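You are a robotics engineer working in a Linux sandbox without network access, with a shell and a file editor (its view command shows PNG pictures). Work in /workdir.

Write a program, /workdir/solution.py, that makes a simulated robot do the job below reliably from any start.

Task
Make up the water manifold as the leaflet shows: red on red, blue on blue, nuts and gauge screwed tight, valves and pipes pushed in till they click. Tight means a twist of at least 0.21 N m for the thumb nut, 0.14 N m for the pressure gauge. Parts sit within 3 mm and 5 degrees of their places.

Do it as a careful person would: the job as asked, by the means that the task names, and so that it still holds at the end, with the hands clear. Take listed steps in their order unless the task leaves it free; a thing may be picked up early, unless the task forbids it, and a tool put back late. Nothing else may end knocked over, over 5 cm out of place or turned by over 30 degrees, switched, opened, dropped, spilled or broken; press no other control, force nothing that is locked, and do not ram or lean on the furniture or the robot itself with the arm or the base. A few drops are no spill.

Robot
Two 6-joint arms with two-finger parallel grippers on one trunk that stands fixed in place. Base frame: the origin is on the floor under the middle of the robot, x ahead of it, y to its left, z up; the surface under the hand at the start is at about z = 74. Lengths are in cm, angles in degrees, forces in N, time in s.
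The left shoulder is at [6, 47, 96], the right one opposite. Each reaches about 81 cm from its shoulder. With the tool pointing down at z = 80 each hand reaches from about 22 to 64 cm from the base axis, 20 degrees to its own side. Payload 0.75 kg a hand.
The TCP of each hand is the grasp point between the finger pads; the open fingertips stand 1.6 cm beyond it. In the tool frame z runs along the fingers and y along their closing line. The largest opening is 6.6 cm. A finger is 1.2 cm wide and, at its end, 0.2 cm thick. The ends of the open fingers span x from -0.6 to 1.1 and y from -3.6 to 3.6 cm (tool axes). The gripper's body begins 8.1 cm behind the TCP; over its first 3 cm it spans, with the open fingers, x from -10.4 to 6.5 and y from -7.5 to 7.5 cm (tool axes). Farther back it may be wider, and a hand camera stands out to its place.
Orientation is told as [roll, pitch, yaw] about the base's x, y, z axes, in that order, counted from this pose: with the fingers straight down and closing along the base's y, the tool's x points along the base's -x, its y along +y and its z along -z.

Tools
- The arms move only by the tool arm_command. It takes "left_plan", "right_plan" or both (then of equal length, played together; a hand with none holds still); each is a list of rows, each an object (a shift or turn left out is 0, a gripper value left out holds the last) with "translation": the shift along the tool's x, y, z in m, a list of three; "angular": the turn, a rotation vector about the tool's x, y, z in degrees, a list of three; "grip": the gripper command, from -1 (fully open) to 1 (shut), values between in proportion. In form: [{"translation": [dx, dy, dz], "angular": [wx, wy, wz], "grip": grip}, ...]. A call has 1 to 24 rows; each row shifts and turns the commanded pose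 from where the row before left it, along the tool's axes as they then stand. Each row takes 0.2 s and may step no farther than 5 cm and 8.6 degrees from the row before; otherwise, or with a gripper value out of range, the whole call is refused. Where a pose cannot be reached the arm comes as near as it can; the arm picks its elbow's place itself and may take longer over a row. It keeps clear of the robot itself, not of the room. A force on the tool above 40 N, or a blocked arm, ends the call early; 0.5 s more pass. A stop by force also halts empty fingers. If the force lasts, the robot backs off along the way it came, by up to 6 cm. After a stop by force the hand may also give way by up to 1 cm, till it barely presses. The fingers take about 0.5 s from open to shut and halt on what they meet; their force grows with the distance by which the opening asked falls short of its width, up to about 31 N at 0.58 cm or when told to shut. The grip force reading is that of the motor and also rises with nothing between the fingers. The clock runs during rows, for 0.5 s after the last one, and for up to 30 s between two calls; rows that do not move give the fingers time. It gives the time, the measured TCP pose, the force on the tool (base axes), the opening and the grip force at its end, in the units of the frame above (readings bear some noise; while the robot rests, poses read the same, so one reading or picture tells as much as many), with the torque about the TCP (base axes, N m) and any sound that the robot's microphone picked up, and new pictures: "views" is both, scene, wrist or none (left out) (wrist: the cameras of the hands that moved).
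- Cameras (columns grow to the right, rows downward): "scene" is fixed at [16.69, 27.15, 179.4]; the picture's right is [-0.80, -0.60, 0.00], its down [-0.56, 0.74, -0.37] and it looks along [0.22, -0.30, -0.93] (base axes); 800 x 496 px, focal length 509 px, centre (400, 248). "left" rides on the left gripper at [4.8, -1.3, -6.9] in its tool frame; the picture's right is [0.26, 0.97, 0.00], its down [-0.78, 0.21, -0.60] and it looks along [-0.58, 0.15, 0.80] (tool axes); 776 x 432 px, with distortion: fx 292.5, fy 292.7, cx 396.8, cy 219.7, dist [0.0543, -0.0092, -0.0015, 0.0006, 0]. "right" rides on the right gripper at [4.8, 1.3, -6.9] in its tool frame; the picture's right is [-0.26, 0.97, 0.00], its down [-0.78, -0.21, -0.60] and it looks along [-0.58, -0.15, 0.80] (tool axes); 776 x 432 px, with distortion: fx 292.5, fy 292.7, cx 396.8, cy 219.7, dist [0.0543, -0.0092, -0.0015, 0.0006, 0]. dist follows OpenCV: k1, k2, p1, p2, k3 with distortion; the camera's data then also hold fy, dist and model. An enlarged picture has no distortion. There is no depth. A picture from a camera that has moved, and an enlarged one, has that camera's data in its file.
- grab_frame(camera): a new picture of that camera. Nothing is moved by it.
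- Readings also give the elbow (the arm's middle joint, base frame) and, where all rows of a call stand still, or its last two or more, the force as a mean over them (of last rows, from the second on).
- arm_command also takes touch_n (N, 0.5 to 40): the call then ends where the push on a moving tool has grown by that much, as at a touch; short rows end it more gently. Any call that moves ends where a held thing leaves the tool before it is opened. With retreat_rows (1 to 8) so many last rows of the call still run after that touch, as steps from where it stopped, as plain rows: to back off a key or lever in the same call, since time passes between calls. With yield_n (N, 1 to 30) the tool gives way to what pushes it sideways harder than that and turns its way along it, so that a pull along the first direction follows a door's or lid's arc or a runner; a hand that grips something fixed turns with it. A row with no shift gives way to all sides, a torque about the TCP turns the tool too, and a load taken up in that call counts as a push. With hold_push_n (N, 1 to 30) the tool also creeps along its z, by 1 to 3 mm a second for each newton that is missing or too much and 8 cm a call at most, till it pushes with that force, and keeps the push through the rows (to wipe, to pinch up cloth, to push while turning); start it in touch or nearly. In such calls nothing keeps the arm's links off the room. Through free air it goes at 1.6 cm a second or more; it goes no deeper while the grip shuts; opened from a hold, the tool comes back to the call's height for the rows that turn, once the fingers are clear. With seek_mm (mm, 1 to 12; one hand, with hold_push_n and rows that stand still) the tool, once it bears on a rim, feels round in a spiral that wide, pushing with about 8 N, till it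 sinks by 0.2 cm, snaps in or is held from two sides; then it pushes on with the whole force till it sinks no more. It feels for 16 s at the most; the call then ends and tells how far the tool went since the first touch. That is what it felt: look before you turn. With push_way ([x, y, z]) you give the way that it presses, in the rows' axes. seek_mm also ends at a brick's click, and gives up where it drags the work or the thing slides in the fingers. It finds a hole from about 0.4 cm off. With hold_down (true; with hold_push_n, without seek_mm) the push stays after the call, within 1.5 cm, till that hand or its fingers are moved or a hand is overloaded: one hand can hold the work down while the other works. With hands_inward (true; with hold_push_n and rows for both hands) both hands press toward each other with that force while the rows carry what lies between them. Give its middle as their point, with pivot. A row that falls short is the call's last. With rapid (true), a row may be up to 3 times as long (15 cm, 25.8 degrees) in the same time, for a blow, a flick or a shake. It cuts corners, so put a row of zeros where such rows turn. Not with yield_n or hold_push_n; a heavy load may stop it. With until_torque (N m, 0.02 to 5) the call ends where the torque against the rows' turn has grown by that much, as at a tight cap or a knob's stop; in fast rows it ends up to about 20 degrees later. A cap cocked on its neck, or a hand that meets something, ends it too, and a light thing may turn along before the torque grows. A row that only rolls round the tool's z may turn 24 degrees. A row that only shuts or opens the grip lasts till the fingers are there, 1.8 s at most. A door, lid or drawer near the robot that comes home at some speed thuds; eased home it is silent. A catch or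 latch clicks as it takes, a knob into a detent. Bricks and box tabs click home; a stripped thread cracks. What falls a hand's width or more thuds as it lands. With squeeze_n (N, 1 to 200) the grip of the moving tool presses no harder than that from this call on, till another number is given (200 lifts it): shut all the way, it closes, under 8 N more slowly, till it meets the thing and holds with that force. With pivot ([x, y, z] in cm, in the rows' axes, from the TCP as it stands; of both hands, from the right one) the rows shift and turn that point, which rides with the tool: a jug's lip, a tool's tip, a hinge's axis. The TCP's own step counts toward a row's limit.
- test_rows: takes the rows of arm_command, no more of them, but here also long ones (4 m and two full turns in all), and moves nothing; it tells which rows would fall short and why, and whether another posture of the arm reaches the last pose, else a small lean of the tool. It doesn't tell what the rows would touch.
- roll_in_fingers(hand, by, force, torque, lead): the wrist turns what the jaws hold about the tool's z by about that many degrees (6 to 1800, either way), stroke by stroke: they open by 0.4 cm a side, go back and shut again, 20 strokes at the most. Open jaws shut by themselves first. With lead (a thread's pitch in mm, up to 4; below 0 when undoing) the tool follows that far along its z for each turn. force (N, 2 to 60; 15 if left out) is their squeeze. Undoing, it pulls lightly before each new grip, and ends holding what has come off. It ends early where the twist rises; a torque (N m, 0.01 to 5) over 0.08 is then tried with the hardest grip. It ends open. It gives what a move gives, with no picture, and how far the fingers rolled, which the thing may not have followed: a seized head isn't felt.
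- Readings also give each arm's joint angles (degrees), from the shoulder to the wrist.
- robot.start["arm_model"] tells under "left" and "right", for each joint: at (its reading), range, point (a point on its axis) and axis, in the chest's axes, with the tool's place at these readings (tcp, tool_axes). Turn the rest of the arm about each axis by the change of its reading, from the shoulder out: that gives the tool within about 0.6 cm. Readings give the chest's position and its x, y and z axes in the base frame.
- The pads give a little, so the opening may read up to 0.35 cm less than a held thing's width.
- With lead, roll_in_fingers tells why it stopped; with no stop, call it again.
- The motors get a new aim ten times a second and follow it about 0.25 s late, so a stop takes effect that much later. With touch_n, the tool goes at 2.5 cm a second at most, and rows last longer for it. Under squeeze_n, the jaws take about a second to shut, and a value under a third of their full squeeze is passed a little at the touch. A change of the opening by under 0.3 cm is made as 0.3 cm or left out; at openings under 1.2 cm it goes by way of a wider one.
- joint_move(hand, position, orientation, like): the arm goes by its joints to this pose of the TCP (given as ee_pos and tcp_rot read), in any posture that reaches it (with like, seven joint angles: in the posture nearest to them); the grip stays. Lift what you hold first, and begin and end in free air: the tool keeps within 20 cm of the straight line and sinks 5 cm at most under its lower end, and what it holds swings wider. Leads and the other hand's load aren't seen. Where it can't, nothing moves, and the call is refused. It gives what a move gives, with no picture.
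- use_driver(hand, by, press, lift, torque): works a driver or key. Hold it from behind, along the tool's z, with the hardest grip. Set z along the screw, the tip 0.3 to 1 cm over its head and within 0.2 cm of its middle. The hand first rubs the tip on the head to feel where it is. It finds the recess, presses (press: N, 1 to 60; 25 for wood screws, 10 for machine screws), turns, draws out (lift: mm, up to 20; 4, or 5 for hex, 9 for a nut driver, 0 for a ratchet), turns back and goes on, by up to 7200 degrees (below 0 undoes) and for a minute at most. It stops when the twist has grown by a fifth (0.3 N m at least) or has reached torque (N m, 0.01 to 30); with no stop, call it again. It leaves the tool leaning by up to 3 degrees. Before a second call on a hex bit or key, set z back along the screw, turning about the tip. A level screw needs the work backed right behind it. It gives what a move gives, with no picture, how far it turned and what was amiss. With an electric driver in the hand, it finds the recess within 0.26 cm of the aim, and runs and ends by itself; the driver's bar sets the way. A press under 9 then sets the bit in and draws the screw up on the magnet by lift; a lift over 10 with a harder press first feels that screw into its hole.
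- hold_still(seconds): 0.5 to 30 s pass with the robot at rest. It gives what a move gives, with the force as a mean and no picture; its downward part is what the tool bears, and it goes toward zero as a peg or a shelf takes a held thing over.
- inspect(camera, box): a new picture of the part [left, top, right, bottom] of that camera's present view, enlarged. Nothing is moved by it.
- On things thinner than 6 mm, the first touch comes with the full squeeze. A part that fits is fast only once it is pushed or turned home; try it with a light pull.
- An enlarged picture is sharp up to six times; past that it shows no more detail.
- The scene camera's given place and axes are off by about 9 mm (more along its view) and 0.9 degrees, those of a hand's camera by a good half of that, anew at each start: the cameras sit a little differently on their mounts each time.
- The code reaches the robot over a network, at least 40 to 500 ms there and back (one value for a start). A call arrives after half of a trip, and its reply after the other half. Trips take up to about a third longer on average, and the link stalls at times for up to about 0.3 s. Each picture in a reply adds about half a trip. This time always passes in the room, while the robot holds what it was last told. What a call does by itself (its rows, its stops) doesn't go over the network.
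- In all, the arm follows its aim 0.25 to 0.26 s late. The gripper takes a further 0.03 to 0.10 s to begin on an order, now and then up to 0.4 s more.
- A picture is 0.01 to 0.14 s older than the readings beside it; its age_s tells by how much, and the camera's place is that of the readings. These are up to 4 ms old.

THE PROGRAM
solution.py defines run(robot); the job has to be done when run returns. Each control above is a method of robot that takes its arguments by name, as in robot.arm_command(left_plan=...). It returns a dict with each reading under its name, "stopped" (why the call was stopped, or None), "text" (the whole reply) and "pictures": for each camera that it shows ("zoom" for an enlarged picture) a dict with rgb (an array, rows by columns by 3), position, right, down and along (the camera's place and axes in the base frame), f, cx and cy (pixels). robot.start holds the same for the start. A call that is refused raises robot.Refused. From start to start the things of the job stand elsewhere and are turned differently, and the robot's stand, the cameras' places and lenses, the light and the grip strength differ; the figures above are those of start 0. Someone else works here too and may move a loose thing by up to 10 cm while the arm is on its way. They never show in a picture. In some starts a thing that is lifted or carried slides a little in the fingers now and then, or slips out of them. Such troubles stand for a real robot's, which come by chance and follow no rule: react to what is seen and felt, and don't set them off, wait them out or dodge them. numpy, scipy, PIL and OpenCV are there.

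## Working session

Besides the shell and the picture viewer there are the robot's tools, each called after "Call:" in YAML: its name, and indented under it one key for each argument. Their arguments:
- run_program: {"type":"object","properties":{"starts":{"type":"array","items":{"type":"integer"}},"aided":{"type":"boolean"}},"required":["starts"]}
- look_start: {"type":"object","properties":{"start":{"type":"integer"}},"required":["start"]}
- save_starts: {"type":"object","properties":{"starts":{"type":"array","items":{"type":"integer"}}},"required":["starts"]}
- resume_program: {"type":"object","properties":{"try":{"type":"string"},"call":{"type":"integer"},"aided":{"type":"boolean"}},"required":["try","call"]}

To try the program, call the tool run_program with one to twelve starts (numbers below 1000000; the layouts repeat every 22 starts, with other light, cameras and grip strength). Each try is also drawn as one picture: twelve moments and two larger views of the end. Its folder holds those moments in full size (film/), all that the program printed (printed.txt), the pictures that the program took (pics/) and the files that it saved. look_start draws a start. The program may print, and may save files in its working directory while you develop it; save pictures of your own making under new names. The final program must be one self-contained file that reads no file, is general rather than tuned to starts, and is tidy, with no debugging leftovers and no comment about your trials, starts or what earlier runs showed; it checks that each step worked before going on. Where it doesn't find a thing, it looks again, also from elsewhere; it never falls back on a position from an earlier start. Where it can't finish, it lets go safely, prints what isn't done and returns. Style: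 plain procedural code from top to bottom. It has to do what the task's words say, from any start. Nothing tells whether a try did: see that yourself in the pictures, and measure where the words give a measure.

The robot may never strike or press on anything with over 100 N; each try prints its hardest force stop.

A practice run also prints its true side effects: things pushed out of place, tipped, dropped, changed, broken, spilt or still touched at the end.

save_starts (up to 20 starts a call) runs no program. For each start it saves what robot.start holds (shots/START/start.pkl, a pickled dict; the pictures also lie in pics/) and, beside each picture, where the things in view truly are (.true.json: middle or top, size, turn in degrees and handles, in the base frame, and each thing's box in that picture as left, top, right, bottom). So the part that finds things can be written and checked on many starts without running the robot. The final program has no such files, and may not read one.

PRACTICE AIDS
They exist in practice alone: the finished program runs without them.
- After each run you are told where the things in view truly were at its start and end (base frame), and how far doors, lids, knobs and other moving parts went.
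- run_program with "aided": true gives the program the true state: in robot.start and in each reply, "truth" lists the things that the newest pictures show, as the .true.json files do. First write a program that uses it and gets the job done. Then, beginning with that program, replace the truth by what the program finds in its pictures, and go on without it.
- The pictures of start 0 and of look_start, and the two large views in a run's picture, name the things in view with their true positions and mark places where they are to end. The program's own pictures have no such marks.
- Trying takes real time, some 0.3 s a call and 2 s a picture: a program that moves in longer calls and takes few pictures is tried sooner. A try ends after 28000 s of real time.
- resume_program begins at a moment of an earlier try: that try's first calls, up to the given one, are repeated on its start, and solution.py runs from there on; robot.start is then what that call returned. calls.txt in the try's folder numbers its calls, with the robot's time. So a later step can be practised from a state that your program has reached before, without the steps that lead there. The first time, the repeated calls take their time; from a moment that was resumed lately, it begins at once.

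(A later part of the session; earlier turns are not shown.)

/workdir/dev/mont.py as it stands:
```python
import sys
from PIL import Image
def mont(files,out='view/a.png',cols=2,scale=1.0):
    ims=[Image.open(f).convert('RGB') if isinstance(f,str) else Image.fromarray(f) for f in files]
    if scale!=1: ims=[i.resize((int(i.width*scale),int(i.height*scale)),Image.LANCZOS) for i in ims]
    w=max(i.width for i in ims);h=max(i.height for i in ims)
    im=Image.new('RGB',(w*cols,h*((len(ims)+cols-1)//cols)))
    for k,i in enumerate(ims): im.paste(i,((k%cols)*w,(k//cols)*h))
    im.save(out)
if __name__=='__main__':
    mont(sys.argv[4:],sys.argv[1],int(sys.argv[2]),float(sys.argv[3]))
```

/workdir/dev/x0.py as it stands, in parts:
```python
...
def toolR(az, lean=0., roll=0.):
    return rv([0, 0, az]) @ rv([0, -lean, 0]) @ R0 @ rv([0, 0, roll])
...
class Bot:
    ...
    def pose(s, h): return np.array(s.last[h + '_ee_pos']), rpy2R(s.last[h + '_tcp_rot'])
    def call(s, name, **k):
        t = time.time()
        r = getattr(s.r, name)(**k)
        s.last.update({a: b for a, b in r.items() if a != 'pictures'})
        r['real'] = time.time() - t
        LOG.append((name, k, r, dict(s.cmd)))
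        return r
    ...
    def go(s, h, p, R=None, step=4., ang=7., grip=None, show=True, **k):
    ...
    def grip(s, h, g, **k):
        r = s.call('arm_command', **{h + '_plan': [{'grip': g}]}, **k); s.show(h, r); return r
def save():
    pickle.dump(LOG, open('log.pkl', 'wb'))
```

Call:
run_program:
  starts: [0,22]
  aided: true

```text
start 0: the program ran to its end; ended at 17 s after 11 calls; force stops 0; side effects: none; picture: runs/005_start0/film.png
truly, at the start (base frame, cm): manifold backboard middle [40.3, -0.4, 78.3], turned -89.0 degrees; hot header middle [46.8, 38.2, 79.4], turned 1.0 degrees; clamp bar middle [54.1, 26.9, 77.0], turned 1.0 degrees; cold header middle [45.3, -44.5, 79.4], turned -3.0 degrees; clamp bar middle [52.8, -33.3, 77.0], turned -3.0 degrees; shutoff valve middle [34.0, 20.9, 78.2], turned -89.0 degrees; branch pipe middle [34.4, 27.9, 79.3], turned -89.0 degrees; shutoff valve middle [40.5, 21.1, 78.2], turned -89.0 degrees; branch pipe middle [40.9, 28.1, 79.3], turned -89.0 degrees; shutoff valve middle [47.0, 21.2, 78.2], turned -89.0 degrees; branch pipe middle [47.4, 28.2, 79.3], turned -89.0 degrees; thumb nut middle [60.4, 29.6, 77.2], turned -89.0 degrees; shutoff valve middle [32.8, -26.9, 78.2], turned -93.0 degrees; branch pipe middle [33.1, -33.9, 79.3], turned -93.0 degrees; shutoff valve middle [39.3, -27.2, 78.2], turned -93.0 degrees; branch pipe middle [39.6, -34.2, 79.3], turned -93.0 degrees
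truly, at the end (base frame, cm): manifold backboard middle [48.1, -1.6, 78.3], turned -114.0 degrees; hot header middle [46.8, 38.2, 79.4], turned 1.0 degrees; clamp bar middle [54.1, 26.9, 77.0], turned 1.0 degrees; cold header middle [45.3, -44.5, 79.4], turned -3.0 degrees; clamp bar middle [52.8, -33.3, 77.0], turned -3.0 degrees; shutoff valve middle [34.0, 20.9, 78.2], turned -89.0 degrees; branch pipe middle [34.4, 27.9, 79.3], turned -89.0 degrees; shutoff valve middle [40.5, 21.1, 78.2], turned -89.0 degrees; branch pipe middle [47.4, 28.2, 79.3], turned -89.0 degrees; thumb nut middle [60.4, 29.6, 77.2], turned -89.0 degrees; shutoff valve middle [32.8, -26.9, 78.2], turned -93.0 degrees; branch pipe middle [33.1, -33.9, 79.3], turned -93.0 degrees; shutoff valve middle [39.3, -27.2, 78.2], turned -93.0 degrees; branch pipe middle [39.6, -34.2, 79.3], turned -93.0 degrees; shutoff valve middle [45.8, -27.5, 78.2], turned -93.0 degrees; branch pipe middle [46.1, -34.5, 79.3], turned -93.0 degrees
1 l t 3.3 cmd [40.07 12.6  88.  ] off [ 0.12 -0.21  0.91] [-1.  -0.6  0.2] F [2.9, -3.4, 4.9] w 6.6  real 2.8
2 l t 4.9 cmd [40.07 12.6  80.5 ] off [ 0.21 -0.29  0.87] [-1.  -0.6  0. ] F [3.1, -4.4, 4.0] w 6.6  real 1.6
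3 l t 6.4 cmd [40.07 12.6  80.5 ] off [ 0.19 -0.31  0.77] [-1.  -0.6  0. ] F [-7.8, 8.6, 4.2] w 0.76  real 1.9
5 l t 8.0 cmd [42.07 12.6  80.5 ] off [-0.83 -0.36  0.3 ] [-0.2  0.6 -0.6] F [-16.2, 12.0, 0.7] w 0.81  real 1.5
6 l t 9.8 cmd [46.07 11.6  80.5 ] off [-0.23  0.17 -0.02] [ 0.2  0.2 -0.2] F [-18.0, 17.3, 0.0] w 0.78  real 2.2
7 l t 11.5 cmd [50.07 10.6  80.5 ] off [-0.08  0.25 -0.1 ] [ 0.3  0.3 -0.1] F [-23.6, 20.8, 0.0] w 0.76  real 2.0
8 l t 12.8 cmd [53.07 10.6  80.5 ] off [-0.23 -0.06 -0.12] [ 0.2  0.3 -0.2] F [-29.1, 21.5, -0.1] w 0.78  real 2.1
9 l t 13.9 cmd [53.07  7.6  80.5 ] off [ 0.28  2.12 -0.12] [0.2 0.1 0.4] F [-14.0, 14.6, 0.2] w 0.78  real 1.9
10 l t 15.3 cmd [53.07  7.6  80.5 ] off [-0.23  1.82 -0.96] [0.2 0.9 0.1] F [-10.4, 7.7, -2.3] w 6.6  real 1.0
11 l t 16.8 cmd [48.07 12.6  94.5 ] off [-0.    1.31 -1.51] [0.2 0.9 0.1] F [19.6, -16.8, 1.2] w 6.6  real 1.9
{'name': 'manifold backboard', 'centre': [48.1, -1.6, 78.3], 'size': [33.0, 20.0, 8.7], 'yaw': -114.0, 'tilt': 0, 'foot_top_z': [74.0, 82.7]}

start 22: the program ran to its end; ended at 16 s after 11 calls; force stops 0; side effects: none; picture: runs/005_start22/film.png
truly, at the start (base frame, cm): manifold backboard middle [40.3, -0.4, 78.3], turned -89.0 degrees; hot header middle [46.8, 38.2, 79.4], turned 1.0 degrees; clamp bar middle [54.1, 26.9, 77.0], turned 1.0 degrees; cold header middle [45.3, -44.5, 79.4], turned -3.0 degrees; clamp bar middle [52.8, -33.3, 77.0], turned -3.0 degrees; shutoff valve middle [34.0, 20.9, 78.2], turned -89.0 degrees; branch pipe middle [34.4, 27.9, 79.3], turned -89.0 degrees; shutoff valve middle [40.5, 21.1, 78.2], turned -89.0 degrees; branch pipe middle [40.9, 28.1, 79.3], turned -89.0 degrees; shutoff valve middle [47.0, 21.2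, 78.2], turned -89.0 degrees; branch pipe middle [47.4, 28.2, 79.3], turned -89.0 degrees; thumb nut middle [60.4, 29.6, 77.2], turned -89.0 degrees; shutoff valve middle [32.8, -26.9, 78.2], turned -93.0 degrees; branch pipe middle [33.1, -33.9, 79.3], turned -93.0 degrees; shutoff valve middle [39.3, -27.2, 78.2], turned -93.0 degrees; branch pipe middle [39.6, -34.2, 79.3], turned -93.0 degrees
truly, at the end (base frame, cm): manifold backboard middle [48.2, -1.4, 78.3], turned -113.0 degrees; hot header middle [46.8, 38.2, 79.4], turned 1.0 degrees; clamp bar middle [54.1, 26.9, 77.0], turned 1.0 degrees; cold header middle [45.3, -44.5, 79.4], turned -3.0 degrees; clamp bar middle [52.8, -33.3, 77.0], turned -3.0 degrees; shutoff valve middle [34.0, 20.9, 78.2], turned -89.0 degrees; branch pipe middle [34.4, 27.9, 79.3], turned -89.0 degrees; shutoff valve middle [40.5, 21.1, 78.2], turned -89.0 degrees; shutoff valve middle [47.0, 21.2, 78.2], turned -89.0 degrees; thumb nut middle [60.4, 29.6, 77.2], turned -89.0 degrees; shutoff valve middle [32.8, -26.9, 78.2], turned -93.0 degrees; branch pipe middle [33.1, -33.9, 79.3], turned -93.0 degrees; shutoff valve middle [39.3, -27.2, 78.2], turned -93.0 degrees; branch pipe middle [39.6, -34.2, 79.3], turned -93.0 degrees; shutoff valve middle [45.8, -27.5, 78.2], turned -93.0 degrees; branch pipe middle [46.1, -34.5, 79.3], turned -93.0 degrees
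1 l t 3.2 cmd [40.07 12.6  88.  ] off [-0.   -0.32  0.94] [-0.6 -0.5  0.3] F [2.6, -3.9, 5.1] w 6.59  real 2.8
2 l t 4.7 cmd [40.07 12.6  80.5 ] off [ 0.19 -0.39  0.87] [-0.7 -0.5  0.2] F [3.1, -3.4, 4.5] w 6.59  real 1.6
3 l t 6.1 cmd [40.07 12.6  80.5 ] off [ 0.11 -0.4   0.68] [-0.8 -0.4  0.1] F [2.0, -3.2, 5.6] w 0.78  real 1.8
5 l t 7.4 cmd [42.07 12.6  80.5 ] off [-0.96 -0.52  0.32] [-0.4  0.6 -0.5] F [-18.4, 12.9, 4.9] w 0.81  real 1.4
6 l t 9.1 cmd [46.07 11.6  80.5 ] off [-0.26  0.17 -0.03] [0.1 0.3 0. ] F [-18.9, 18.2, -0.4] w 0.78  real 2.1
7 l t 10.7 cmd [50.07 10.6  80.5 ] off [-0.19  0.16 -0.09] [0.2 0.4 0. ] F [-24.3, 21.9, -0.8] w 0.78  real 2.0
8 l t 11.9 cmd [53.07 10.6  80.5 ] off [-0.32 -0.11 -0.16] [ 0.   0.4 -0.1] F [-28.2, 21.3, 0.6] w 0.78  real 1.9
9 l t 13.0 cmd [53.07  7.6  80.5 ] off [ 0.25  2.24 -0.13] [0.2 0.3 0.4] F [-18.3, 17.7, -0.2] w 0.78  real 2.0
10 l t 14.3 cmd [53.07  7.6  80.5 ] off [-0.13  1.73 -0.54] [-0.1  0.5  0.1] F [11.9, -9.4, 0.6] w 6.59  real 0.9
11 l t 15.7 cmd [48.07 12.6  94.5 ] off [-0.07  1.46 -1.42] [0.2 0.8 0.1] F [19.6, -15.5, 1.2] w 6.59  real 1.7
{'name': 'manifold backboard', 'centre': [48.2, -1.4, 78.3], 'size': [33.0, 20.0, 8.7], 'yaw': -113.0, 'tilt': 0, 'foot_top_z': [74.0, 82.7]}
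```

```bash
cd /workdir; ls -l --time-style=full-iso runs/00[56]*/log.pkl
```

```text
-rw-r--r-- 1 agent agent 9488501 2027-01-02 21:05:46.005615551 +0000 runs/005_start0/log.pkl
-rw-r--r-- 1 agent agent 9488512 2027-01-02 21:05:45.229615523 +0000 runs/005_start22/log.pkl
```

```bash
cd /workdir; python3 -c "
import pickle
L=pickle.load(open('runs/005_start0/log.pkl','rb'))
for i in (3,8,9):
    print(i,L[i][0],{k:v for k,v in L[i][2].items() if k not in('pictures','truth','text') and not k.startswith('right')})
    print([l for l in L[i][2]['text'].split('\n') if not l.startswith(('left_','right_','chest'))])
print(L[4][2].keys(), L[4][2]['text'], L[4][2].get('truth'))
"; cd runs/005_start0/pics; ls *.png; python3 /workdir/dev/mont.py /workdir/view/a.png 2 1 $(ls *.png | sed -n '5,7p') $(ls *scene.png | tail -1)
```

```text
3 arm_command {'stopped': None, 'time_s': 6.4, 'left_ee_pos': [40.26, 12.29, 81.27], 'left_tcp_rot': [0.6, -1.0, -90.0], 'left_force': [-7.8, 8.6, 4.2], 'left_mean force': [-3.36, 2.55, 5.51], 'left_ft_torque': [-0.37, -0.37, 0.09], 'left_gripper_width': 0.76, 'left_grasp_force': 31.6, 'left_joint angles': [45.3, 36.5, 0.0, 84.4, 0.3, 58.1, -44.9], 'left_elbow': [21.89, 30.92, 116.61], "left joints allow a turn about the tool's z of": [130.0, -220.0], 'chest position': [0.01, 0.0, 96.01], 'chest axes': [[1.0, 0.0, 0.0001], [0.0, 1.0, 0.0001], [-0.0001, -0.0001, 1.0]], 'real': 1.8976919651031494}
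['time_s: 6.4', "left joints allow a turn about the tool's z of: [130.0, -220.0]"]
8 arm_command {'stopped': None, 'time_s': 12.8, 'left_ee_pos': [52.84, 10.54, 80.38], 'left_tcp_rot': [-0.3, 0.2, -90.2], 'left_force': [-29.1, 21.5, -0.1], 'left_ft_torque': [-0.17, -0.54, 0.01], 'left_gripper_width': 0.78, 'left_grasp_force': 30.9, 'left_joint angles': [37.9, 64.5, 0.0, 31.6, 0.0, 84.3, -52.4], 'left_elbow': [29.4, 28.8, 103.5], "left joints allow a turn about the tool's z of": [120.0, -220.0], 'chest position': [0.02, 0.0, 96.01], 'chest axes': [[1.0, 0.0, 0.0], [0.0, 1.0, 0.0], [0.0, 0.0, 1.0]], 'real': 2.053129196166992}
['time_s: 12.8', "left joints allow a turn about the tool's z of: [120.0, -220.0]"]
9 arm_command {'stopped': None, 'time_s': 13.9, 'left_ee_pos': [53.35, 9.72, 80.38], 'left_tcp_rot': [-0.1, 0.2, -89.6], 'left_force': [-14.0, 14.6, 0.2], 'left_ft_torque': [-0.27, -0.59, -0.06], 'left_gripper_width': 0.78, 'left_grasp_force': 31.8, 'left_joint angles': [38.2, 71.7, 0.0, 17.2, -0.2, 91.3, -51.4], 'left_elbow': [29.82, 28.2, 99.8], 'left hand out of reach, approached as far as the arm can': 'row 2 (row 2: joint 2 at its end (1 is at the shoulder); short by 0.6 cm and 0.0 degrees)', "left joints allow a turn about the tool's z of": [120.0, -220.0], 'chest position': [0.03, 0.01, 96.01], 'chest axes': [[1.0, 0.0, -0.0001], [0.0, 1.0, -0.0001], [0.0001, 0.0001, 1.0]], 'real': 1.9485116004943848}
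['time_s: 13.9', 'left hand out of reach, approached as far as the arm can: row 2 (row 2: joint 2 at its end (1 is at the shoulder); short by 0.6 cm and 0.0 degrees)', "left joints allow a turn about the tool's z of: [120.0, -220.0]"]
dict_keys(['stopped', 'text', '2.21 times; it has an f, cx and cy of its own', 'truth', 'pictures', 'real']) 2.21 times; it has an f, cx and cy of its own [{'name': 'manifold backboard', 'centre': [40.3, -0.5, 78.3], 'size': [33.0, 20.0, 8.7], 'yaw': -89.0, 'tilt': 0, 'foot_top_z': [74.0, 82.7]}, {'name': 'hot header', 'centre': [46.8, 38.2, 79.4], 'size': [31.0, 3.2, 6.0], 'yaw': 1.0, 'tilt': 0, 'foot_top_z': [76.4, 82.4]}, {'name': 'clamp bar', 'centre': [54.1, 26.9, 77.0], 'size': [2.4, 13.6, 1.2], 'yaw': 1.0, 'tilt': 0, 'foot_top_z': [76.4, 77.6]}, {'name': 'cold header', 'centre': [45.3, -44.5, 79.4], 'size': [31.0, 3.2, 6.0], 'yaw': -3.0, 'tilt': 0, 'foot_top_z': [76.4, 82.4]}, {'name': 'clamp bar', 'centre': [52.8, -33.3, 77.0], 'size': [2.4, 13.6, 1.2], 'yaw': -3.0, 'tilt': 0, 'foot_top_z': [76.4, 77.6]}, {'name': 'shutoff valve', 'centre': [34.0, 20.9, 78.2], 'size': [2.6, 3.8, 7.6], 'yaw': -89.0, 'tilt': 0, 'foot_top_z': [74.4, 82.0]}, {'name': 'branch pipe', 'centre': [34.4, 27.9, 79.3], 'size': [1.8, 1.8, 10.0], 'yaw': -89.0, 'tilt': 0, 'foot_top_z': [74.3, 84.3]}, {'name': 'shutoff valve', 'centre': [40.5, 21.1, 78.2], 'size': [2.6, 3.8, 7.6], 'yaw': -89.0, 'tilt': 0, 'foot_top_z': [74.4, 82.0]}, {'name': 'branch pipe', 'centre': [40.9, 28.1, 79.3], 'size': [1.8, 1.8, 10.0], 'yaw': -89.0, 'tilt': 0, 'foot_top_z': [74.3, 84.3]}, {'name': 'shutoff valve', 'centre': [47.0, 21.2, 78.2], 'size': [2.6, 3.8, 7.6], 'yaw': -89.0, 'tilt': 0, 'foot_top_z': [74.4, 82.0]}, {'name': 'branch pipe', 'centre': [47.4, 28.2, 79.3], 'size': [1.8,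 1.8, 10.0], 'yaw': -89.0, 'tilt': 0, 'foot_top_z': [74.3, 84.3]}, {'name': 'thumb nut', 'centre': [60.4, 29.6, 77.2], 'size': [3.2, 3.2, 1.7], 'yaw': -89.0, 'tilt': 0, 'foot_top_z': [76.4, 78.1]}, {'name': 'shutoff valve', 'centre': [32.8, -26.9, 78.2], 'size': [2.6, 3.8, 7.6], 'yaw': -93.0, 'tilt': 0, 'foot_top_z': [74.4, 82.0]}, {'name': 'branch pipe', 'centre': [33.1, -33.9, 79.3], 'size': [1.8, 1.8, 10.0], 'yaw': -93.0, 'tilt': 0, 'foot_top_z': [74.3, 84.3]}, {'name': 'shutoff valve', 'centre': [39.3, -27.2, 78.2], 'size': [2.6, 3.8, 7.6], 'yaw': -93.0, 'tilt': 0, 'foot_top_z': [74.4, 82.0]}, {'name': 'branch pipe', 'centre': [39.6, -34.2, 79.3], 'size': [1.8, 1.8, 10.0], 'yaw': -93.0, 'tilt': 0, 'foot_top_z': [74.3, 84.3]}]
000_left.png
000_right.png
000_scene.png
001_left.png
002_left.png
003_left.png
005_zoom.png
013_left.png
013_scene.png
```

View /workdir/view/a.png

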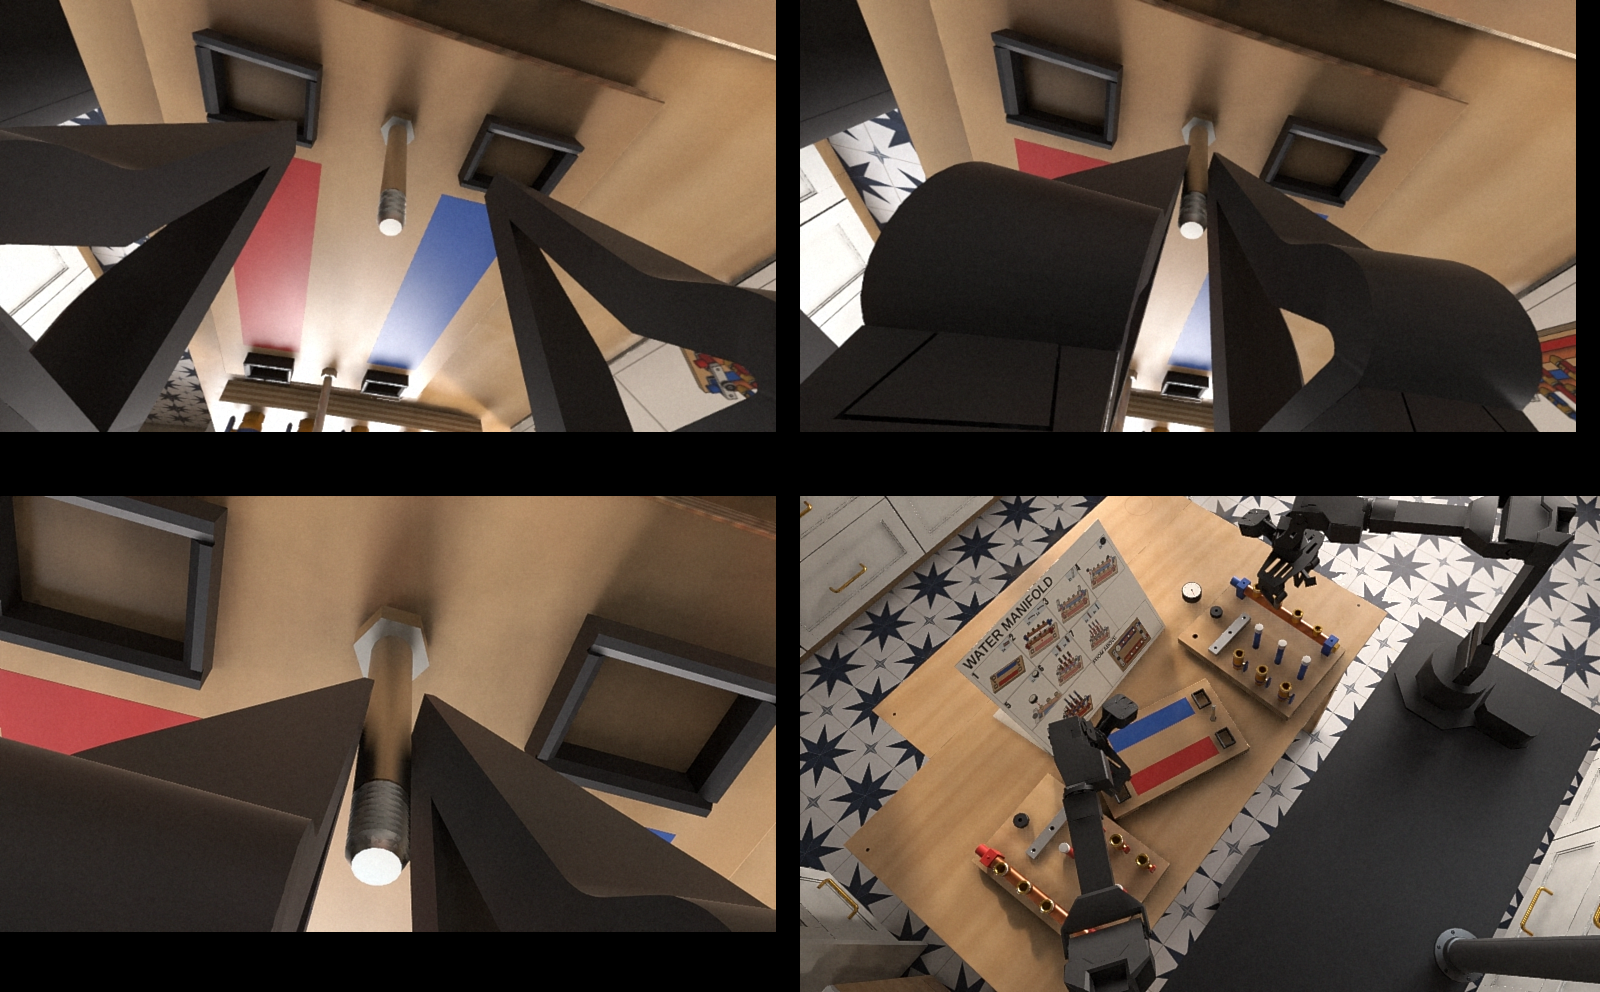

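```bash
cd /workdir
cat dev/x0.py > solution.py; cat >> solution.py <<'EOF'
def run(robot):
    b = Bot(robot)
    def exact(h, p, R=None, n=2, **k):
        b.go(h, p, R, show=False, **k)
        for i in range(n):
            e = np.array(p) - b.pose(h)[0]
            if np.linalg.norm(e) > 0.15: b.go(h, b.cmd[h][0] + e, show=(i == n - 1))
    def shot(box=(297, 160, 497, 280)):
        b.call('inspect', camera='left', box=list(box))
    try:
        b.go('left', [33, 22, 93], toolR(-90, 54))
        r = b.go('right', [52, -32, 95], toolR(0), views='wrist')
        G = [t for t in r['truth'] if 'gauge' in t['name']][0]; N = [t for t in r['truth'] if 'nut' in t['name'] and t['centre'][1] < 0][0]
        print(G, N)
        P = np.array([33, -2, 92.])
        for az in (0, 90, 45):
            b.go('right', P + [0, 0, -4], toolR(az))
            b.call('grab_frame', camera='left'); shot((297, 180, 497, 400))
        b.go('right', P + [0, 0, -4], toolR(90))
        for g in (-0.5, 0, 0.5, 1):
            b.grip('right', g, views='wrist')
        b.call('grab_frame', camera='left')
        b.grip('right', -1)
        for name, p, az, lean, lift in (('valve', [32.8, -26.9, 81.6], 0, 0, 8), ('pipe', [33.1, -33.9, 83.5], 0, 0, 8), ('nut', np.array(N['centre']) + [0, 0, 1.2], 0, 0, 12), ('gauge', np.array(G['centre']) + [0, 0, 1.6], 15, 20, 12), ('header', [44.8, -44.5, 80.3], -3, 0, 12)):
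            p = np.array(p, float)
            exact('right', p + [0, 0, 6], toolR(az, lean), n=0)
            exact('right', p, step=2)
            b.grip('right', 1, views='wrist')
            c = b.cmd['right'][0].copy()
            b.go('right', c + [0, 0, lift], views='wrist')
            for a in ((az, az + 90) if name in ('valve', 'header') else (az + 60,)):
                b.go('right', P + [0, 0, 2], toolR(a, lean))
                if name == 'header':
                    b.call('grab_frame', camera='left')
                    if a == az:
                        shot((230, 160, 400, 260)); shot((330, 160, 500, 260)); shot((430, 160, 600, 260))
                    else: shot()
                else: shot((337, 175, 457, 285))
            b.go('right', c + [0, 0, lift], toolR(az, lean))
            exact('right', p + [0, 0, 3.5])
            b.go('right', b.cmd['right'][0] - [0, 0, 3.5], step=1, views='wrist')
            b.grip('right', -1)
            b.go('right', c + [0, 0, 12])
    finally:
        save()
EOF
```

```text
(no output)
```

Call:
run_program:
  starts: [0]
  aided: true

```text
start 0: the program crashed; ended at 5 s after 2 calls; force stops 0; side effects: none; picture: runs/006_start0/film.png
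truly, at the start (base frame, cm): manifold backboard middle [40.3, -0.4, 78.3], turned -89.0 degrees; hot header middle [46.8, 38.2, 79.4], turned 1.0 degrees; clamp bar middle [54.1, 26.9, 77.0], turned 1.0 degrees; cold header middle [45.3, -44.5, 79.4], turned -3.0 degrees; clamp bar middle [52.8, -33.3, 77.0], turned -3.0 degrees; shutoff valve middle [34.0, 20.9, 78.2], turned -89.0 degrees; branch pipe middle [34.4, 27.9, 79.3], turned -89.0 degrees; shutoff valve middle [40.5, 21.1, 78.2], turned -89.0 degrees; branch pipe middle [40.9, 28.1, 79.3], turned -89.0 degrees; shutoff valve middle [47.0, 21.2, 78.2], turned -89.0 degrees; branch pipe middle [47.4, 28.2, 79.3], turned -89.0 degrees; thumb nut middle [60.4, 29.6, 77.2], turned -89.0 degrees; shutoff valve middle [32.8, -26.9, 78.2], turned -93.0 degrees; branch pipe middle [33.1, -33.9, 79.3], turned -93.0 degrees; shutoff valve middle [39.3, -27.2, 78.2], turned -93.0 degrees; branch pipe middle [39.6, -34.2, 79.3], turned -93.0 degrees
truly, at the end (base frame, cm): manifold backboard middle [40.3, -0.4, 78.3], turned -89.0 degrees; hot header middle [46.8, 38.2, 79.4], turned 1.0 degrees; clamp bar middle [54.1, 26.9, 77.0], turned 1.0 degrees; cold header middle [45.3, -44.5, 79.4], turned -3.0 degrees; clamp bar middle [52.8, -33.3, 77.0], turned -3.0 degrees; shutoff valve middle [34.0, 20.9, 78.2], turned -89.0 degrees; branch pipe middle [34.4, 27.9, 79.3], turned -89.0 degrees; shutoff valve middle [40.5, 21.1, 78.2], turned -89.0 degrees; branch pipe middle [40.9, 28.1, 79.3], turned -89.0 degrees; shutoff valve middle [47.0, 21.2, 78.2], turned -89.0 degrees; branch pipe middle [47.4, 28.2, 79.3], turned -89.0 degrees; thumb nut middle [60.4, 29.6, 77.2], turned -89.0 degrees; shutoff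 valve middle [32.8, -26.9, 78.2], turned -93.0 degrees; branch pipe middle [33.1, -33.9, 79.3], turned -93.0 degrees; shutoff valve middle [39.3, -27.2, 78.2], turned -93.0 degrees; branch pipe middle [39.6, -34.2, 79.3], turned -93.0 degrees
1 l t 3.6 cmd [33. 22. 93.] off [ 0.2  -0.22  0.7 ] [-0.6 -1.2 -0.1] F [2.3, -2.0, 4.6] w 6.6  real 2.0
2 r t 5.0 cmd [ 52. -32.  95.] off [-0.22  0.15  0.2 ] [ 0.  -0.3  0.1] F [-15.4, -4.4, -3.4] w 6.6  real 1.4
Traceback (most recent call last):
  File "solution.py", line 61, in run
    G = [t for t in r['truth'] if 'gauge' in t['name']][0]; N = [t for t in r['truth'] if 'nut' in t['name'] and t['centre'][1] < 0][0]
        ~~~~~~~~~~~~~~~~~~~~~~~~~~~~~~~~~~~~~~~~~~~~~~~^^^
IndexError: list index out of range
```

```bash
cd /workdir; head -1 runs/006*/printed.txt; cd runs/006*/pics; ls *.png | tr '\n' ' '
```

```text
1 l t 3.6 cmd [33. 22. 93.] off [ 0.2  -0.22  0.7 ] [-0.6 -1.2 -0.1] F [2.3, -2.0, 4.6] w 6.6  real 2.0
000_left.png 000_right.png 000_scene.png 002_right.png 
```

```bash
cd /workdir; cat > /tmp/t.py <<'EOF'
import json,numpy as np
def ray(f,u,v):
    c=json.load(open(f)); d=np.array(c['along'])+np.array(c['right'])*(u-c['cx'])/c['f']+np.array(c['down'])*(v-c['cy'])/c['f']
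    return np.array(c['position']),d/np.linalg.norm(d)
for n,uv,uv2 in (('gauge',(290,197),(443,270)),('nut',(493,368),(434,221))):
    for f,q in (('runs/004_start0/pics/006_zoom.json',uv),('start0/pics/000_right.json',uv2)):
        o,d=ray(f,*q)
        print(n,[ (o+d*(z-o[2])/d[2]).round(2) for z in (78.1,79)])
EOF
python3 /tmp/t.py
```

```text
gauge [array([ 66.84, -36.35,  78.1 ]), array([ 66.39, -35.78,  79.  ])]
gauge [array([ 67.12, -34.96,  78.1 ]), array([ 66.17, -34.91,  79.  ])]
nut [array([ 58.47, -35.04,  78.1 ]), array([ 58.1 , -34.49,  79.  ])]
nut [array([ 58.58, -34.64,  78.1 ]), array([ 57.9, -34.6,  79. ])]
```

```bash
cd /workdir; python3 - <<'EOF'
s=open('solution.py').read()
s=s.replace("""        r = b.go('right', [52, -32, 95], toolR(0), views='wrist')
        G = [t for t in r['truth'] if 'gauge' in t['name']][0]; N = [t for t in r['truth'] if 'nut' in t['name'] and t['centre'][1] < 0][0]
        print(G, N)
""","""        G = {'centre': [66.8, -35.5, 76.7]}; N = {'centre': [58.6, -34.9, 77.2]}
""")
open('solution.py','w').write(s)
EOF
```

```text
(no output)
```

Call:
run_program:
  starts: [0]
  aided: true

```text
start 0: the program ran to its end; ended at 138 s after 98 calls; force stops 1, the hardest at 40 N; side effects: mf blue pipe0 on the floor; picture: runs/007_start0/film.png
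truly, at the start (base frame, cm): manifold backboard middle [40.3, -0.4, 78.3], turned -89.0 degrees; hot header middle [46.8, 38.2, 79.4], turned 1.0 degrees; clamp bar middle [54.1, 26.9, 77.0], turned 1.0 degrees; cold header middle [45.3, -44.5, 79.4], turned -3.0 degrees; clamp bar middle [52.8, -33.3, 77.0], turned -3.0 degrees; shutoff valve middle [34.0, 20.9, 78.2], turned -89.0 degrees; branch pipe middle [34.4, 27.9, 79.3], turned -89.0 degrees; shutoff valve middle [40.5, 21.1, 78.2], turned -89.0 degrees; branch pipe middle [40.9, 28.1, 79.3], turned -89.0 degrees; shutoff valve middle [47.0, 21.2, 78.2], turned -89.0 degrees; branch pipe middle [47.4, 28.2, 79.3], turned -89.0 degrees; thumb nut middle [60.4, 29.6, 77.2], turned -89.0 degrees; shutoff valve middle [32.8, -26.9, 78.2], turned -93.0 degrees; branch pipe middle [33.1, -33.9, 79.3], turned -93.0 degrees; shutoff valve middle [39.3, -27.2, 78.2], turned -93.0 degrees; branch pipe middle [39.6, -34.2, 79.3], turned -93.0 degrees
truly, at the end (base frame, cm): manifold backboard middle [40.3, -0.4, 78.3], turned -89.0 degrees; hot header middle [46.8, 38.2, 79.4], turned 1.0 degrees; clamp bar middle [54.1, 26.9, 77.0], turned 1.0 degrees; cold header middle [45.5, -44.5, 79.4], turned -6.0 degrees; clamp bar middle [52.8, -33.3, 77.0], turned -3.0 degrees; shutoff valve middle [34.0, 20.9, 78.2], turned -89.0 degrees; branch pipe middle [34.4, 27.9, 79.3], turned -89.0 degrees; shutoff valve middle [40.5, 21.1, 78.2], turned -89.0 degrees; shutoff valve middle [47.0, 21.2, 78.2], turned -89.0 degrees; branch pipe middle [47.4, 28.2, 79.3], turned -89.0 degrees; thumb nut middle [60.4, 29.6, 77.2], turned -89.0 degrees; shutoff valve middle [29.6, -29.7, 77.6], turned -68.0 degrees; shutoff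 valve middle [39.2, -27.2, 78.2], turned -93.0 degrees; branch pipe middle [39.5, -34.2, 79.3], turned -93.0 degrees; shutoff valve middle [45.7, -27.5, 78.2], turned -93.0 degrees; branch pipe middle [46.0, -34.5, 79.3], turned -93.0 degrees
 1.61  real 1.1
60 r t 85.7 cmd [ 57.73 -36.12  74.47] off [1.1  1.15 3.92] [ 2.  -2.9 -0. ] F [2.0, 0.7, 3.9] w 1.61  real 2.1
61 r t 87.1 cmd [ 57.73 -36.12  74.47] off [1.07 1.24 3.73] [ 2.2 -2.8  0.2] F [-2.4, -0.5, 3.6] w 6.6  real 2.4
62 r t 88.5 cmd [ 57.19 -35.58  86.16] off [0.07 0.64 1.32] [ 1.7 -0.5  0. ] F [-0.1, -1.1, -6.0] w 6.6  real 1.0
66 r t 93.5 cmd [ 64.84 -36.24  72.16] off [1.29 1.16 4.32] [ 2.  -2.8  0.3] F [2.9, 0.1, 4.3] w 6.6  real 1.2
67 r t 95.2 cmd [ 64.84 -36.24  72.16] off [1.27 1.17 4.25] [ 2.1 -2.8  0.2] F [-11.1, -3.1, 4.7] w 4.6  real 2.3
68 r t 96.7 cmd [ 64.84 -36.24  84.16] off [0.1  0.84 1.11] [1.8 0.3 0.4] F [-1.0, -0.8, -7.1] w 4.6  real 3.2
69 r t 99.9 cmd [33. -2. 94.] off [0.25 0.   3.21] [ 1.6 -2.9 -0.2] F [-8.5, -11.8, -4.1] w 4.6  real 3.8
71 r t 103.3 cmd [ 64.84 -36.24  84.16] off [0.26 0.81 3.72] [ 2.  -2.4  0.3] F [-18.3, -2.8, -1.4] w 4.6  real 3.5
74 r t 106.1 cmd [ 66.01 -36.64  77.61] off [0.78 1.11 3.6 ] [ 1.9 -2.2  0.2] F [7.4, 1.2, 2.8] w 4.6  real 1.1
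75 r t 107.6 cmd [ 66.01 -36.64  74.11] off [0.93 1.12 3.9 ] [ 2.  -2.3  0.1] F [-5.1, -0.7, 3.5] w 4.6  real 2.1
76 r t 108.9 cmd [ 66.01 -36.64  74.11] off [0.93 1.12 3.88] [ 2.  -2.3  0.1] F [-17.3, -2.8, 3.3] w 6.6  real 1.4
77 r t 110.2 cmd [ 64.84 -36.24  84.16] off [0.54 0.55 1.69] [ 1.7 -1.   0. ] F [19.0, 2.5, -4.6] w 6.6  real 1.3
81 r t 115.5 cmd [ 43.6  -45.65  77.16] off [1.17 1.12 2.92] [ 2.1 -3.   0.3] F [2.0, 0.2, 4.7] w 6.6  real 0.6
82 r t 116.8 cmd [ 43.6  -45.65  77.16] off [1.18 1.12 2.9 ] [ 2.4 -3.1  0.6] F [5.7, -0.1, 8.2] w 2.48  real 2.7
83 r t 118.3 cmd [ 43.6  -45.65  89.16] off [-0.15  0.71  0.97] [ 2.3 -0.5  0.2] F [1.6, -0.2, -12.2] w 2.44  real 4.0
84 r t 121.5 cmd [33. -2. 94.] off [0.13 0.05 2.83] [ 1.1 -2.5  0.2] F [-9.4, -16.7, -8.4] w 2.44  real 3.1
89 r t 126.4 cmd [33. -2. 94.] off [0.16 0.19 2.88] [ 1.1 -2.6 -0.4] F [-2.0, -3.5, -2.5] w 2.44  real 3.2
92 r t 130.4 cmd [ 43.6  -45.65  89.16] off [-0.02  0.7   2.37] [ 2.  -1.9  0.6] F [-10.6, 0.3, -5.2] w 2.44  real 3.5
95 r t 133.5 cmd [ 43.99 -45.57  81.02] off [0.8  0.98 2.51] [ 2.2 -2.4  0. ] F [3.1, 0.6, 1.1] w 2.44  real 0.9
96 r t 135.0 cmd [ 43.99 -45.57  77.52] off [0.96 1.02 2.75] [ 2.2 -2.6 -0.1] F [2.4, 0.0, 2.3] w 2.44  real 2.2
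97 r t 136.8 cmd [ 43.99 -45.57  77.52] off [0.96 1.03 2.72] [ 2.2 -2.6 -0.1] F [-1.3, -0.3, 2.3] w 6.6  real 1.3
98 r t 138.1 cmd [ 43.6  -45.65  89.16] off [0.1  0.84 1.39] [ 2.  -1.1  0.1] F [0.0, 1.1, -6.2] w 6.6  real 0.8
```

```bash
cd /workdir; cd runs/007*/pics; ls *.png | tr '\n' ' '; grep -v 'w 6.[56]' ../printed.txt | cut -c1-130 | awk 'NR%4==0'
```

```text
000_left.png 000_right.png 000_scene.png 004_left.png 005_zoom.png 007_left.png 008_zoom.png 011_left.png 012_zoom.png 014_right.png 015_right.png 017_right.png 018_right.png 019_left.png 025_right.png 026_right.png 029_zoom.png 031_zoom.png 036_right.png 045_right.png 046_right.png 049_zoom.png 055_right.png 063_right.png 064_right.png 067_zoom.png 073_right.png 082_right.png 083_right.png 086_zoom.png 092_right.png 100_right.png 101_right.png 104_left.png 105_zoom.png 106_zoom.png 107_zoom.png 110_left.png 111_zoom.png 117_right.png 15 r t 20.4 cmd [33. -2. 88.] off [ 0.17 -0.12 -0.16] [-0.5 -0.6 -0.2] F [-3.9, -6.0, 0.1] w 0.0  real 1.1
25 r t 36.4 cmd [33. -2. 94.] off [ 0.08 -0.14 -0.12] [-0.6 -0.4 -0.2] F [-2.8, -5.0, -0.9] w 1.33  real 3.5
38 r t 53.5 cmd [ 32.07 -34.83  88.62] off [0.2  0.54 1.43] [ 1.7 -1.6  0.5] F [0.0, 0.2, -8.3] w 1.45  real 3.8
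45 r t 63.4 cmd [ 32.41 -34.66  80.66] off [1.78 1.   4.18] [ 3.1 -5.7  0.4] F [-2.7, -4.9, 33.8] w 1.54  real 3.1
56 r t 81.0 cmd [ 57.19 -35.58  86.16] off [0.25 0.65 3.43] [ 2.1 -2.8  0.4] F [-16.8, -4.5, -2.9] w 1.61  real 3.3
68 r t 96.7 cmd [ 64.84 -36.24  84.16] off [0.1  0.84 1.11] [1.8 0.3 0.4] F [-1.0, -0.8, -7.1] w 4.6  real 3.2
75 r t 107.6 cmd [ 66.01 -36.64  74.11] off [0.93 1.12 3.9 ] [ 2.  -2.3  0.1] F [-5.1, -0.7, 3.5] w 4.6  real 2.1
89 r t 126.4 cmd [33. -2. 94.] off [0.16 0.19 2.88] [ 1.1 -2.6 -0.4] F [-2.0, -3.5, -2.5] w 2.44  real 3.2
```

```bash
cd /workdir; sed -n '20,38p;42,47p' runs/007*/printed.txt | cut -c1-150;  python3 -c "
import pickle
L=pickle.load(open('runs/007_start0/log.pkl','rb'))
for i in range(1,len(L)):
    x=[l for l in L[i][2]['text'].split('\n') if not l.startswith(('left_','right_','chest','time','right joints','left joints')) and 'times;' not in l]
    if x: print(i,x)
"; cd runs/007*/pics; python3 /workdir/dev/mont.py /workdir/view/a.png 2 1 029_zoom.png 031_zoom.png 049_zoom.png 067_zoom.png 086_zoom.png 111_zoom.png
```

```text
37 r t 52.2 cmd [ 32.07 -34.83  80.62] off [0.93 0.83 2.5 ] [ 2.1 -2.9  0.4] F [-0.3, -0.6, 2.0] w 1.47  real 2.8
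38 r t 53.5 cmd [ 32.07 -34.83  88.62] off [0.2  0.54 1.43] [ 1.7 -1.6  0.5] F [0.0, 0.2, -8.3] w 1.45  real 3.8
39 r t 56.1 cmd [33. -2. 94.] off [0.1  0.06 3.31] [ 1.7 -3.  -0.2] F [-8.8, -15.9, -5.3] w 1.45  real 2.9
41 r t 59.0 cmd [ 32.07 -34.83  88.62] off [0.31 0.7  1.93] [ 1.6 -1.9  0.6] F [9.9, 3.8, -0.7] w 1.45  real 2.6
44 r t 61.9 cmd [ 32.41 -34.66  84.16] off [0.71 0.8  2.47] [ 2.1 -2.7  0.4] F [4.5, 2.0, 2.8] w 1.45  real 1.0
45 r t 63.4 cmd [ 32.41 -34.66  80.66] off [1.78 1.   4.18] [ 3.1 -5.7  0.4] F [-2.7, -4.9, 33.8] w 1.54  real 3.1
46 r t 64.9 cmd [ 32.41 -34.66  80.66] off [1.01 0.94 2.67] [ 2.2 -3.3  0.4] F [1.4, 1.4, 6.5] w 6.55  real 3.4
47 r t 66.3 cmd [ 32.07 -34.83  92.62] off [-0.04  0.34  1.52] [ 1.7 -1.8  0.4] F [0.1, 1.4, -6.9] w 6.55  real 3.1
51 r t 71.8 cmd [ 57.19 -35.58  74.16] off [1.48 0.87 4.02] [ 2.1 -3.  -0.1] F [15.4, 1.9, 9.3] w 6.55  real 2.4
52 r t 73.2 cmd [ 57.19 -35.58  74.16] off [1.43 0.01 3.9 ] [ 1.4 -2.9 -0.4] F [2.5, -5.1, 8.5] w 1.63  real 5.0
53 r t 74.6 cmd [ 57.19 -35.58  86.16] off [0.24 0.7  1.36] [ 1.8 -0.4  0.3] F [0.3, 0.7, -7.2] w 1.61  real 3.7
54 r t 77.7 cmd [33. -2. 94.] off [0.14 0.22 3.28] [ 1.4 -2.7 -0.2] F [-9.8, -17.0, -6.0] w 1.61  real 3.2
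56 r t 81.0 cmd [ 57.19 -35.58  86.16] off [0.25 0.65 3.43] [ 2.1 -2.8  0.4] F [-16.8, -4.5, -2.9] w 1.61  real 3.3
59 r t 84.1 cmd [ 57.73 -36.12  77.97] off [0.65 1.16 2.82] [ 1.8 -1.8  0. ] F [10.7, 3.5, 0.6] w 1.61  real 1.1
60 r t 85.7 cmd [ 57.73 -36.12  74.47] off [1.1  1.15 3.92] [ 2.  -2.9 -0. ] F [2.0, 0.7, 3.9] w 1.61  real 2.1
61 r t 87.1 cmd [ 57.73 -36.12  74.47] off [1.07 1.24 3.73] [ 2.2 -2.8  0.2] F [-2.4, -0.5, 3.6] w 6.6  real 2.4
62 r t 88.5 cmd [ 57.19 -35.58  86.16] off [0.07 0.64 1.32] [ 1.7 -0.5  0. ] F [-0.1, -1.1, -6.0] w 6.6  real 1.0
66 r t 93.5 cmd [ 64.84 -36.24  72.16] off [1.29 1.16 4.32] [ 2.  -2.8  0.3] F [2.9, 0.1, 4.3] w 6.6  real 1.2
67 r t 95.2 cmd [ 64.84 -36.24  72.16] off [1.27 1.17 4.25] [ 2.1 -2.8  0.2] F [-11.1, -3.1, 4.7] w 4.6  real 2.3
74 r t 106.1 cmd [ 66.01 -36.64  77.61] off [0.78 1.11 3.6 ] [ 1.9 -2.2  0.2] F [7.4, 1.2, 2.8] w 4.6  real 1.1
75 r t 107.6 cmd [ 66.01 -36.64  74.11] off [0.93 1.12 3.9 ] [ 2.  -2.3  0.1] F [-5.1, -0.7, 3.5] w 4.6  real 2.1
76 r t 108.9 cmd [ 66.01 -36.64  74.11] off [0.93 1.12 3.88] [ 2.  -2.3  0.1] F [-17.3, -2.8, 3.3] w 6.6  real 1.4
77 r t 110.2 cmd [ 64.84 -36.24  84.16] off [0.54 0.55 1.69] [ 1.7 -1.   0. ] F [19.0, 2.5, -4.6] w 6.6  real 1.3
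81 r t 115.5 cmd [ 43.6  -45.65  77.16] off [1.17 1.12 2.92] [ 2.1 -3.   0.3] F [2.0, 0.2, 4.7] w 6.6  real 0.6
82 r t 116.8 cmd [ 43.6  -45.65  77.16] off [1.18 1.12 2.9 ] [ 2.4 -3.1  0.6] F [5.7, -0.1, 8.2] w 2.48  real 2.7
3 ['taken']
6 ['taken']
9 ['taken']
16 ['taken']
30 ['stops so far: 1, the hardest at 40 N', 'stopped in row 4 (right hand): the force on the tool passed its limit at 40 N (the readings are from after the stop); the commanded pose is now the measured one']
31 ['stops so far: 1, the hardest at 40 N']
32 ['stops so far: 1, the hardest at 40 N']
33 ['stops so far: 1, the hardest at 40 N']
34 ['stops so far: 1, the hardest at 40 N']
35 ['stops so far: 1, the hardest at 40 N']
36 ['stops so far: 1, the hardest at 40 N']
37 ['stops so far: 1, the hardest at 40 N']
38 ['stops so far: 1, the hardest at 40 N']
39 ['stops so far: 1, the hardest at 40 N']
41 ['stops so far: 1, the hardest at 40 N']
42 ['stops so far: 1, the hardest at 40 N']
43 ['stops so far: 1, the hardest at 40 N']
44 ['stops so far: 1, the hardest at 40 N']
45 ['stops so far: 1, the hardest at 40 N']
46 ['stops so far: 1, the hardest at 40 N']
47 ['stops so far: 1, the hardest at 40 N']
48 ['heard: thud', 'stops so far: 1, the hardest at 40 N']
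49 ['stops so far: 1, the hardest at 40 N']
50 ['stops so far: 1, the hardest at 40 N']
51 ['stops so far: 1, the hardest at 40 N']
52 ['stops so far: 1, the hardest at 40 N']
53 ['stops so far: 1, the hardest at 40 N']
54 ['stops so far: 1, the hardest at 40 N']
56 ['stops so far: 1, the hardest at 40 N']
57 ['stops so far: 1, the hardest at 40 N']
58 ['stops so far: 1, the hardest at 40 N']
59 ['stops so far: 1, the hardest at 40 N']
60 ['stops so far: 1, the hardest at 40 N']
61 ['stops so far: 1, the hardest at 40 N']
62 ['stops so far: 1, the hardest at 40 N']
63 ['stops so far: 1, the hardest at 40 N']
64 ['stops so far: 1, the hardest at 40 N']
65 ['stops so far: 1, the hardest at 40 N']
66 ['stops so far: 1, the hardest at 40 N']
67 ['stops so far: 1, the hardest at 40 N']
68 ['stops so far: 1, the hardest at 40 N']
69 ['stops so far: 1, the hardest at 40 N']
71 ['stops so far: 1, the hardest at 40 N']
72 ['stops so far: 1, the hardest at 40 N']
73 ['stops so far: 1, the hardest at 40 N']
74 ['stops so far: 1, the hardest at 40 N']
75 ['stops so far: 1, the hardest at 40 N']
76 ['stops so far: 1, the hardest at 40 N']
77 ['stops so far: 1, the hardest at 40 N']
78 ['stops so far: 1, the hardest at 40 N']
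79 ['stops so far: 1, the hardest at 40 N']
80 ['stops so far: 1, the hardest at 40 N']
81 ['stops so far: 1, the hardest at 40 N']
82 ['stops so far: 1, the hardest at 40 N']
83 ['stops so far: 1, the hardest at 40 N']
84 ['stops so far: 1, the hardest at 40 N']
85 ['taken']
89 ['stops so far: 1, the hardest at 40 N']
90 ['taken']
92 ['stops so far: 1, the hardest at 40 N']
93 ['stops so far: 1, the hardest at 40 N']
94 ['stops so far: 1, the hardest at 40 N']
95 ['stops so far: 1, the hardest at 40 N']
96 ['stops so far: 1, the hardest at 40 N']
97 ['stops so far: 1, the hardest at 40 N']
98 ['stops so far: 1, the hardest at 40 N']
```

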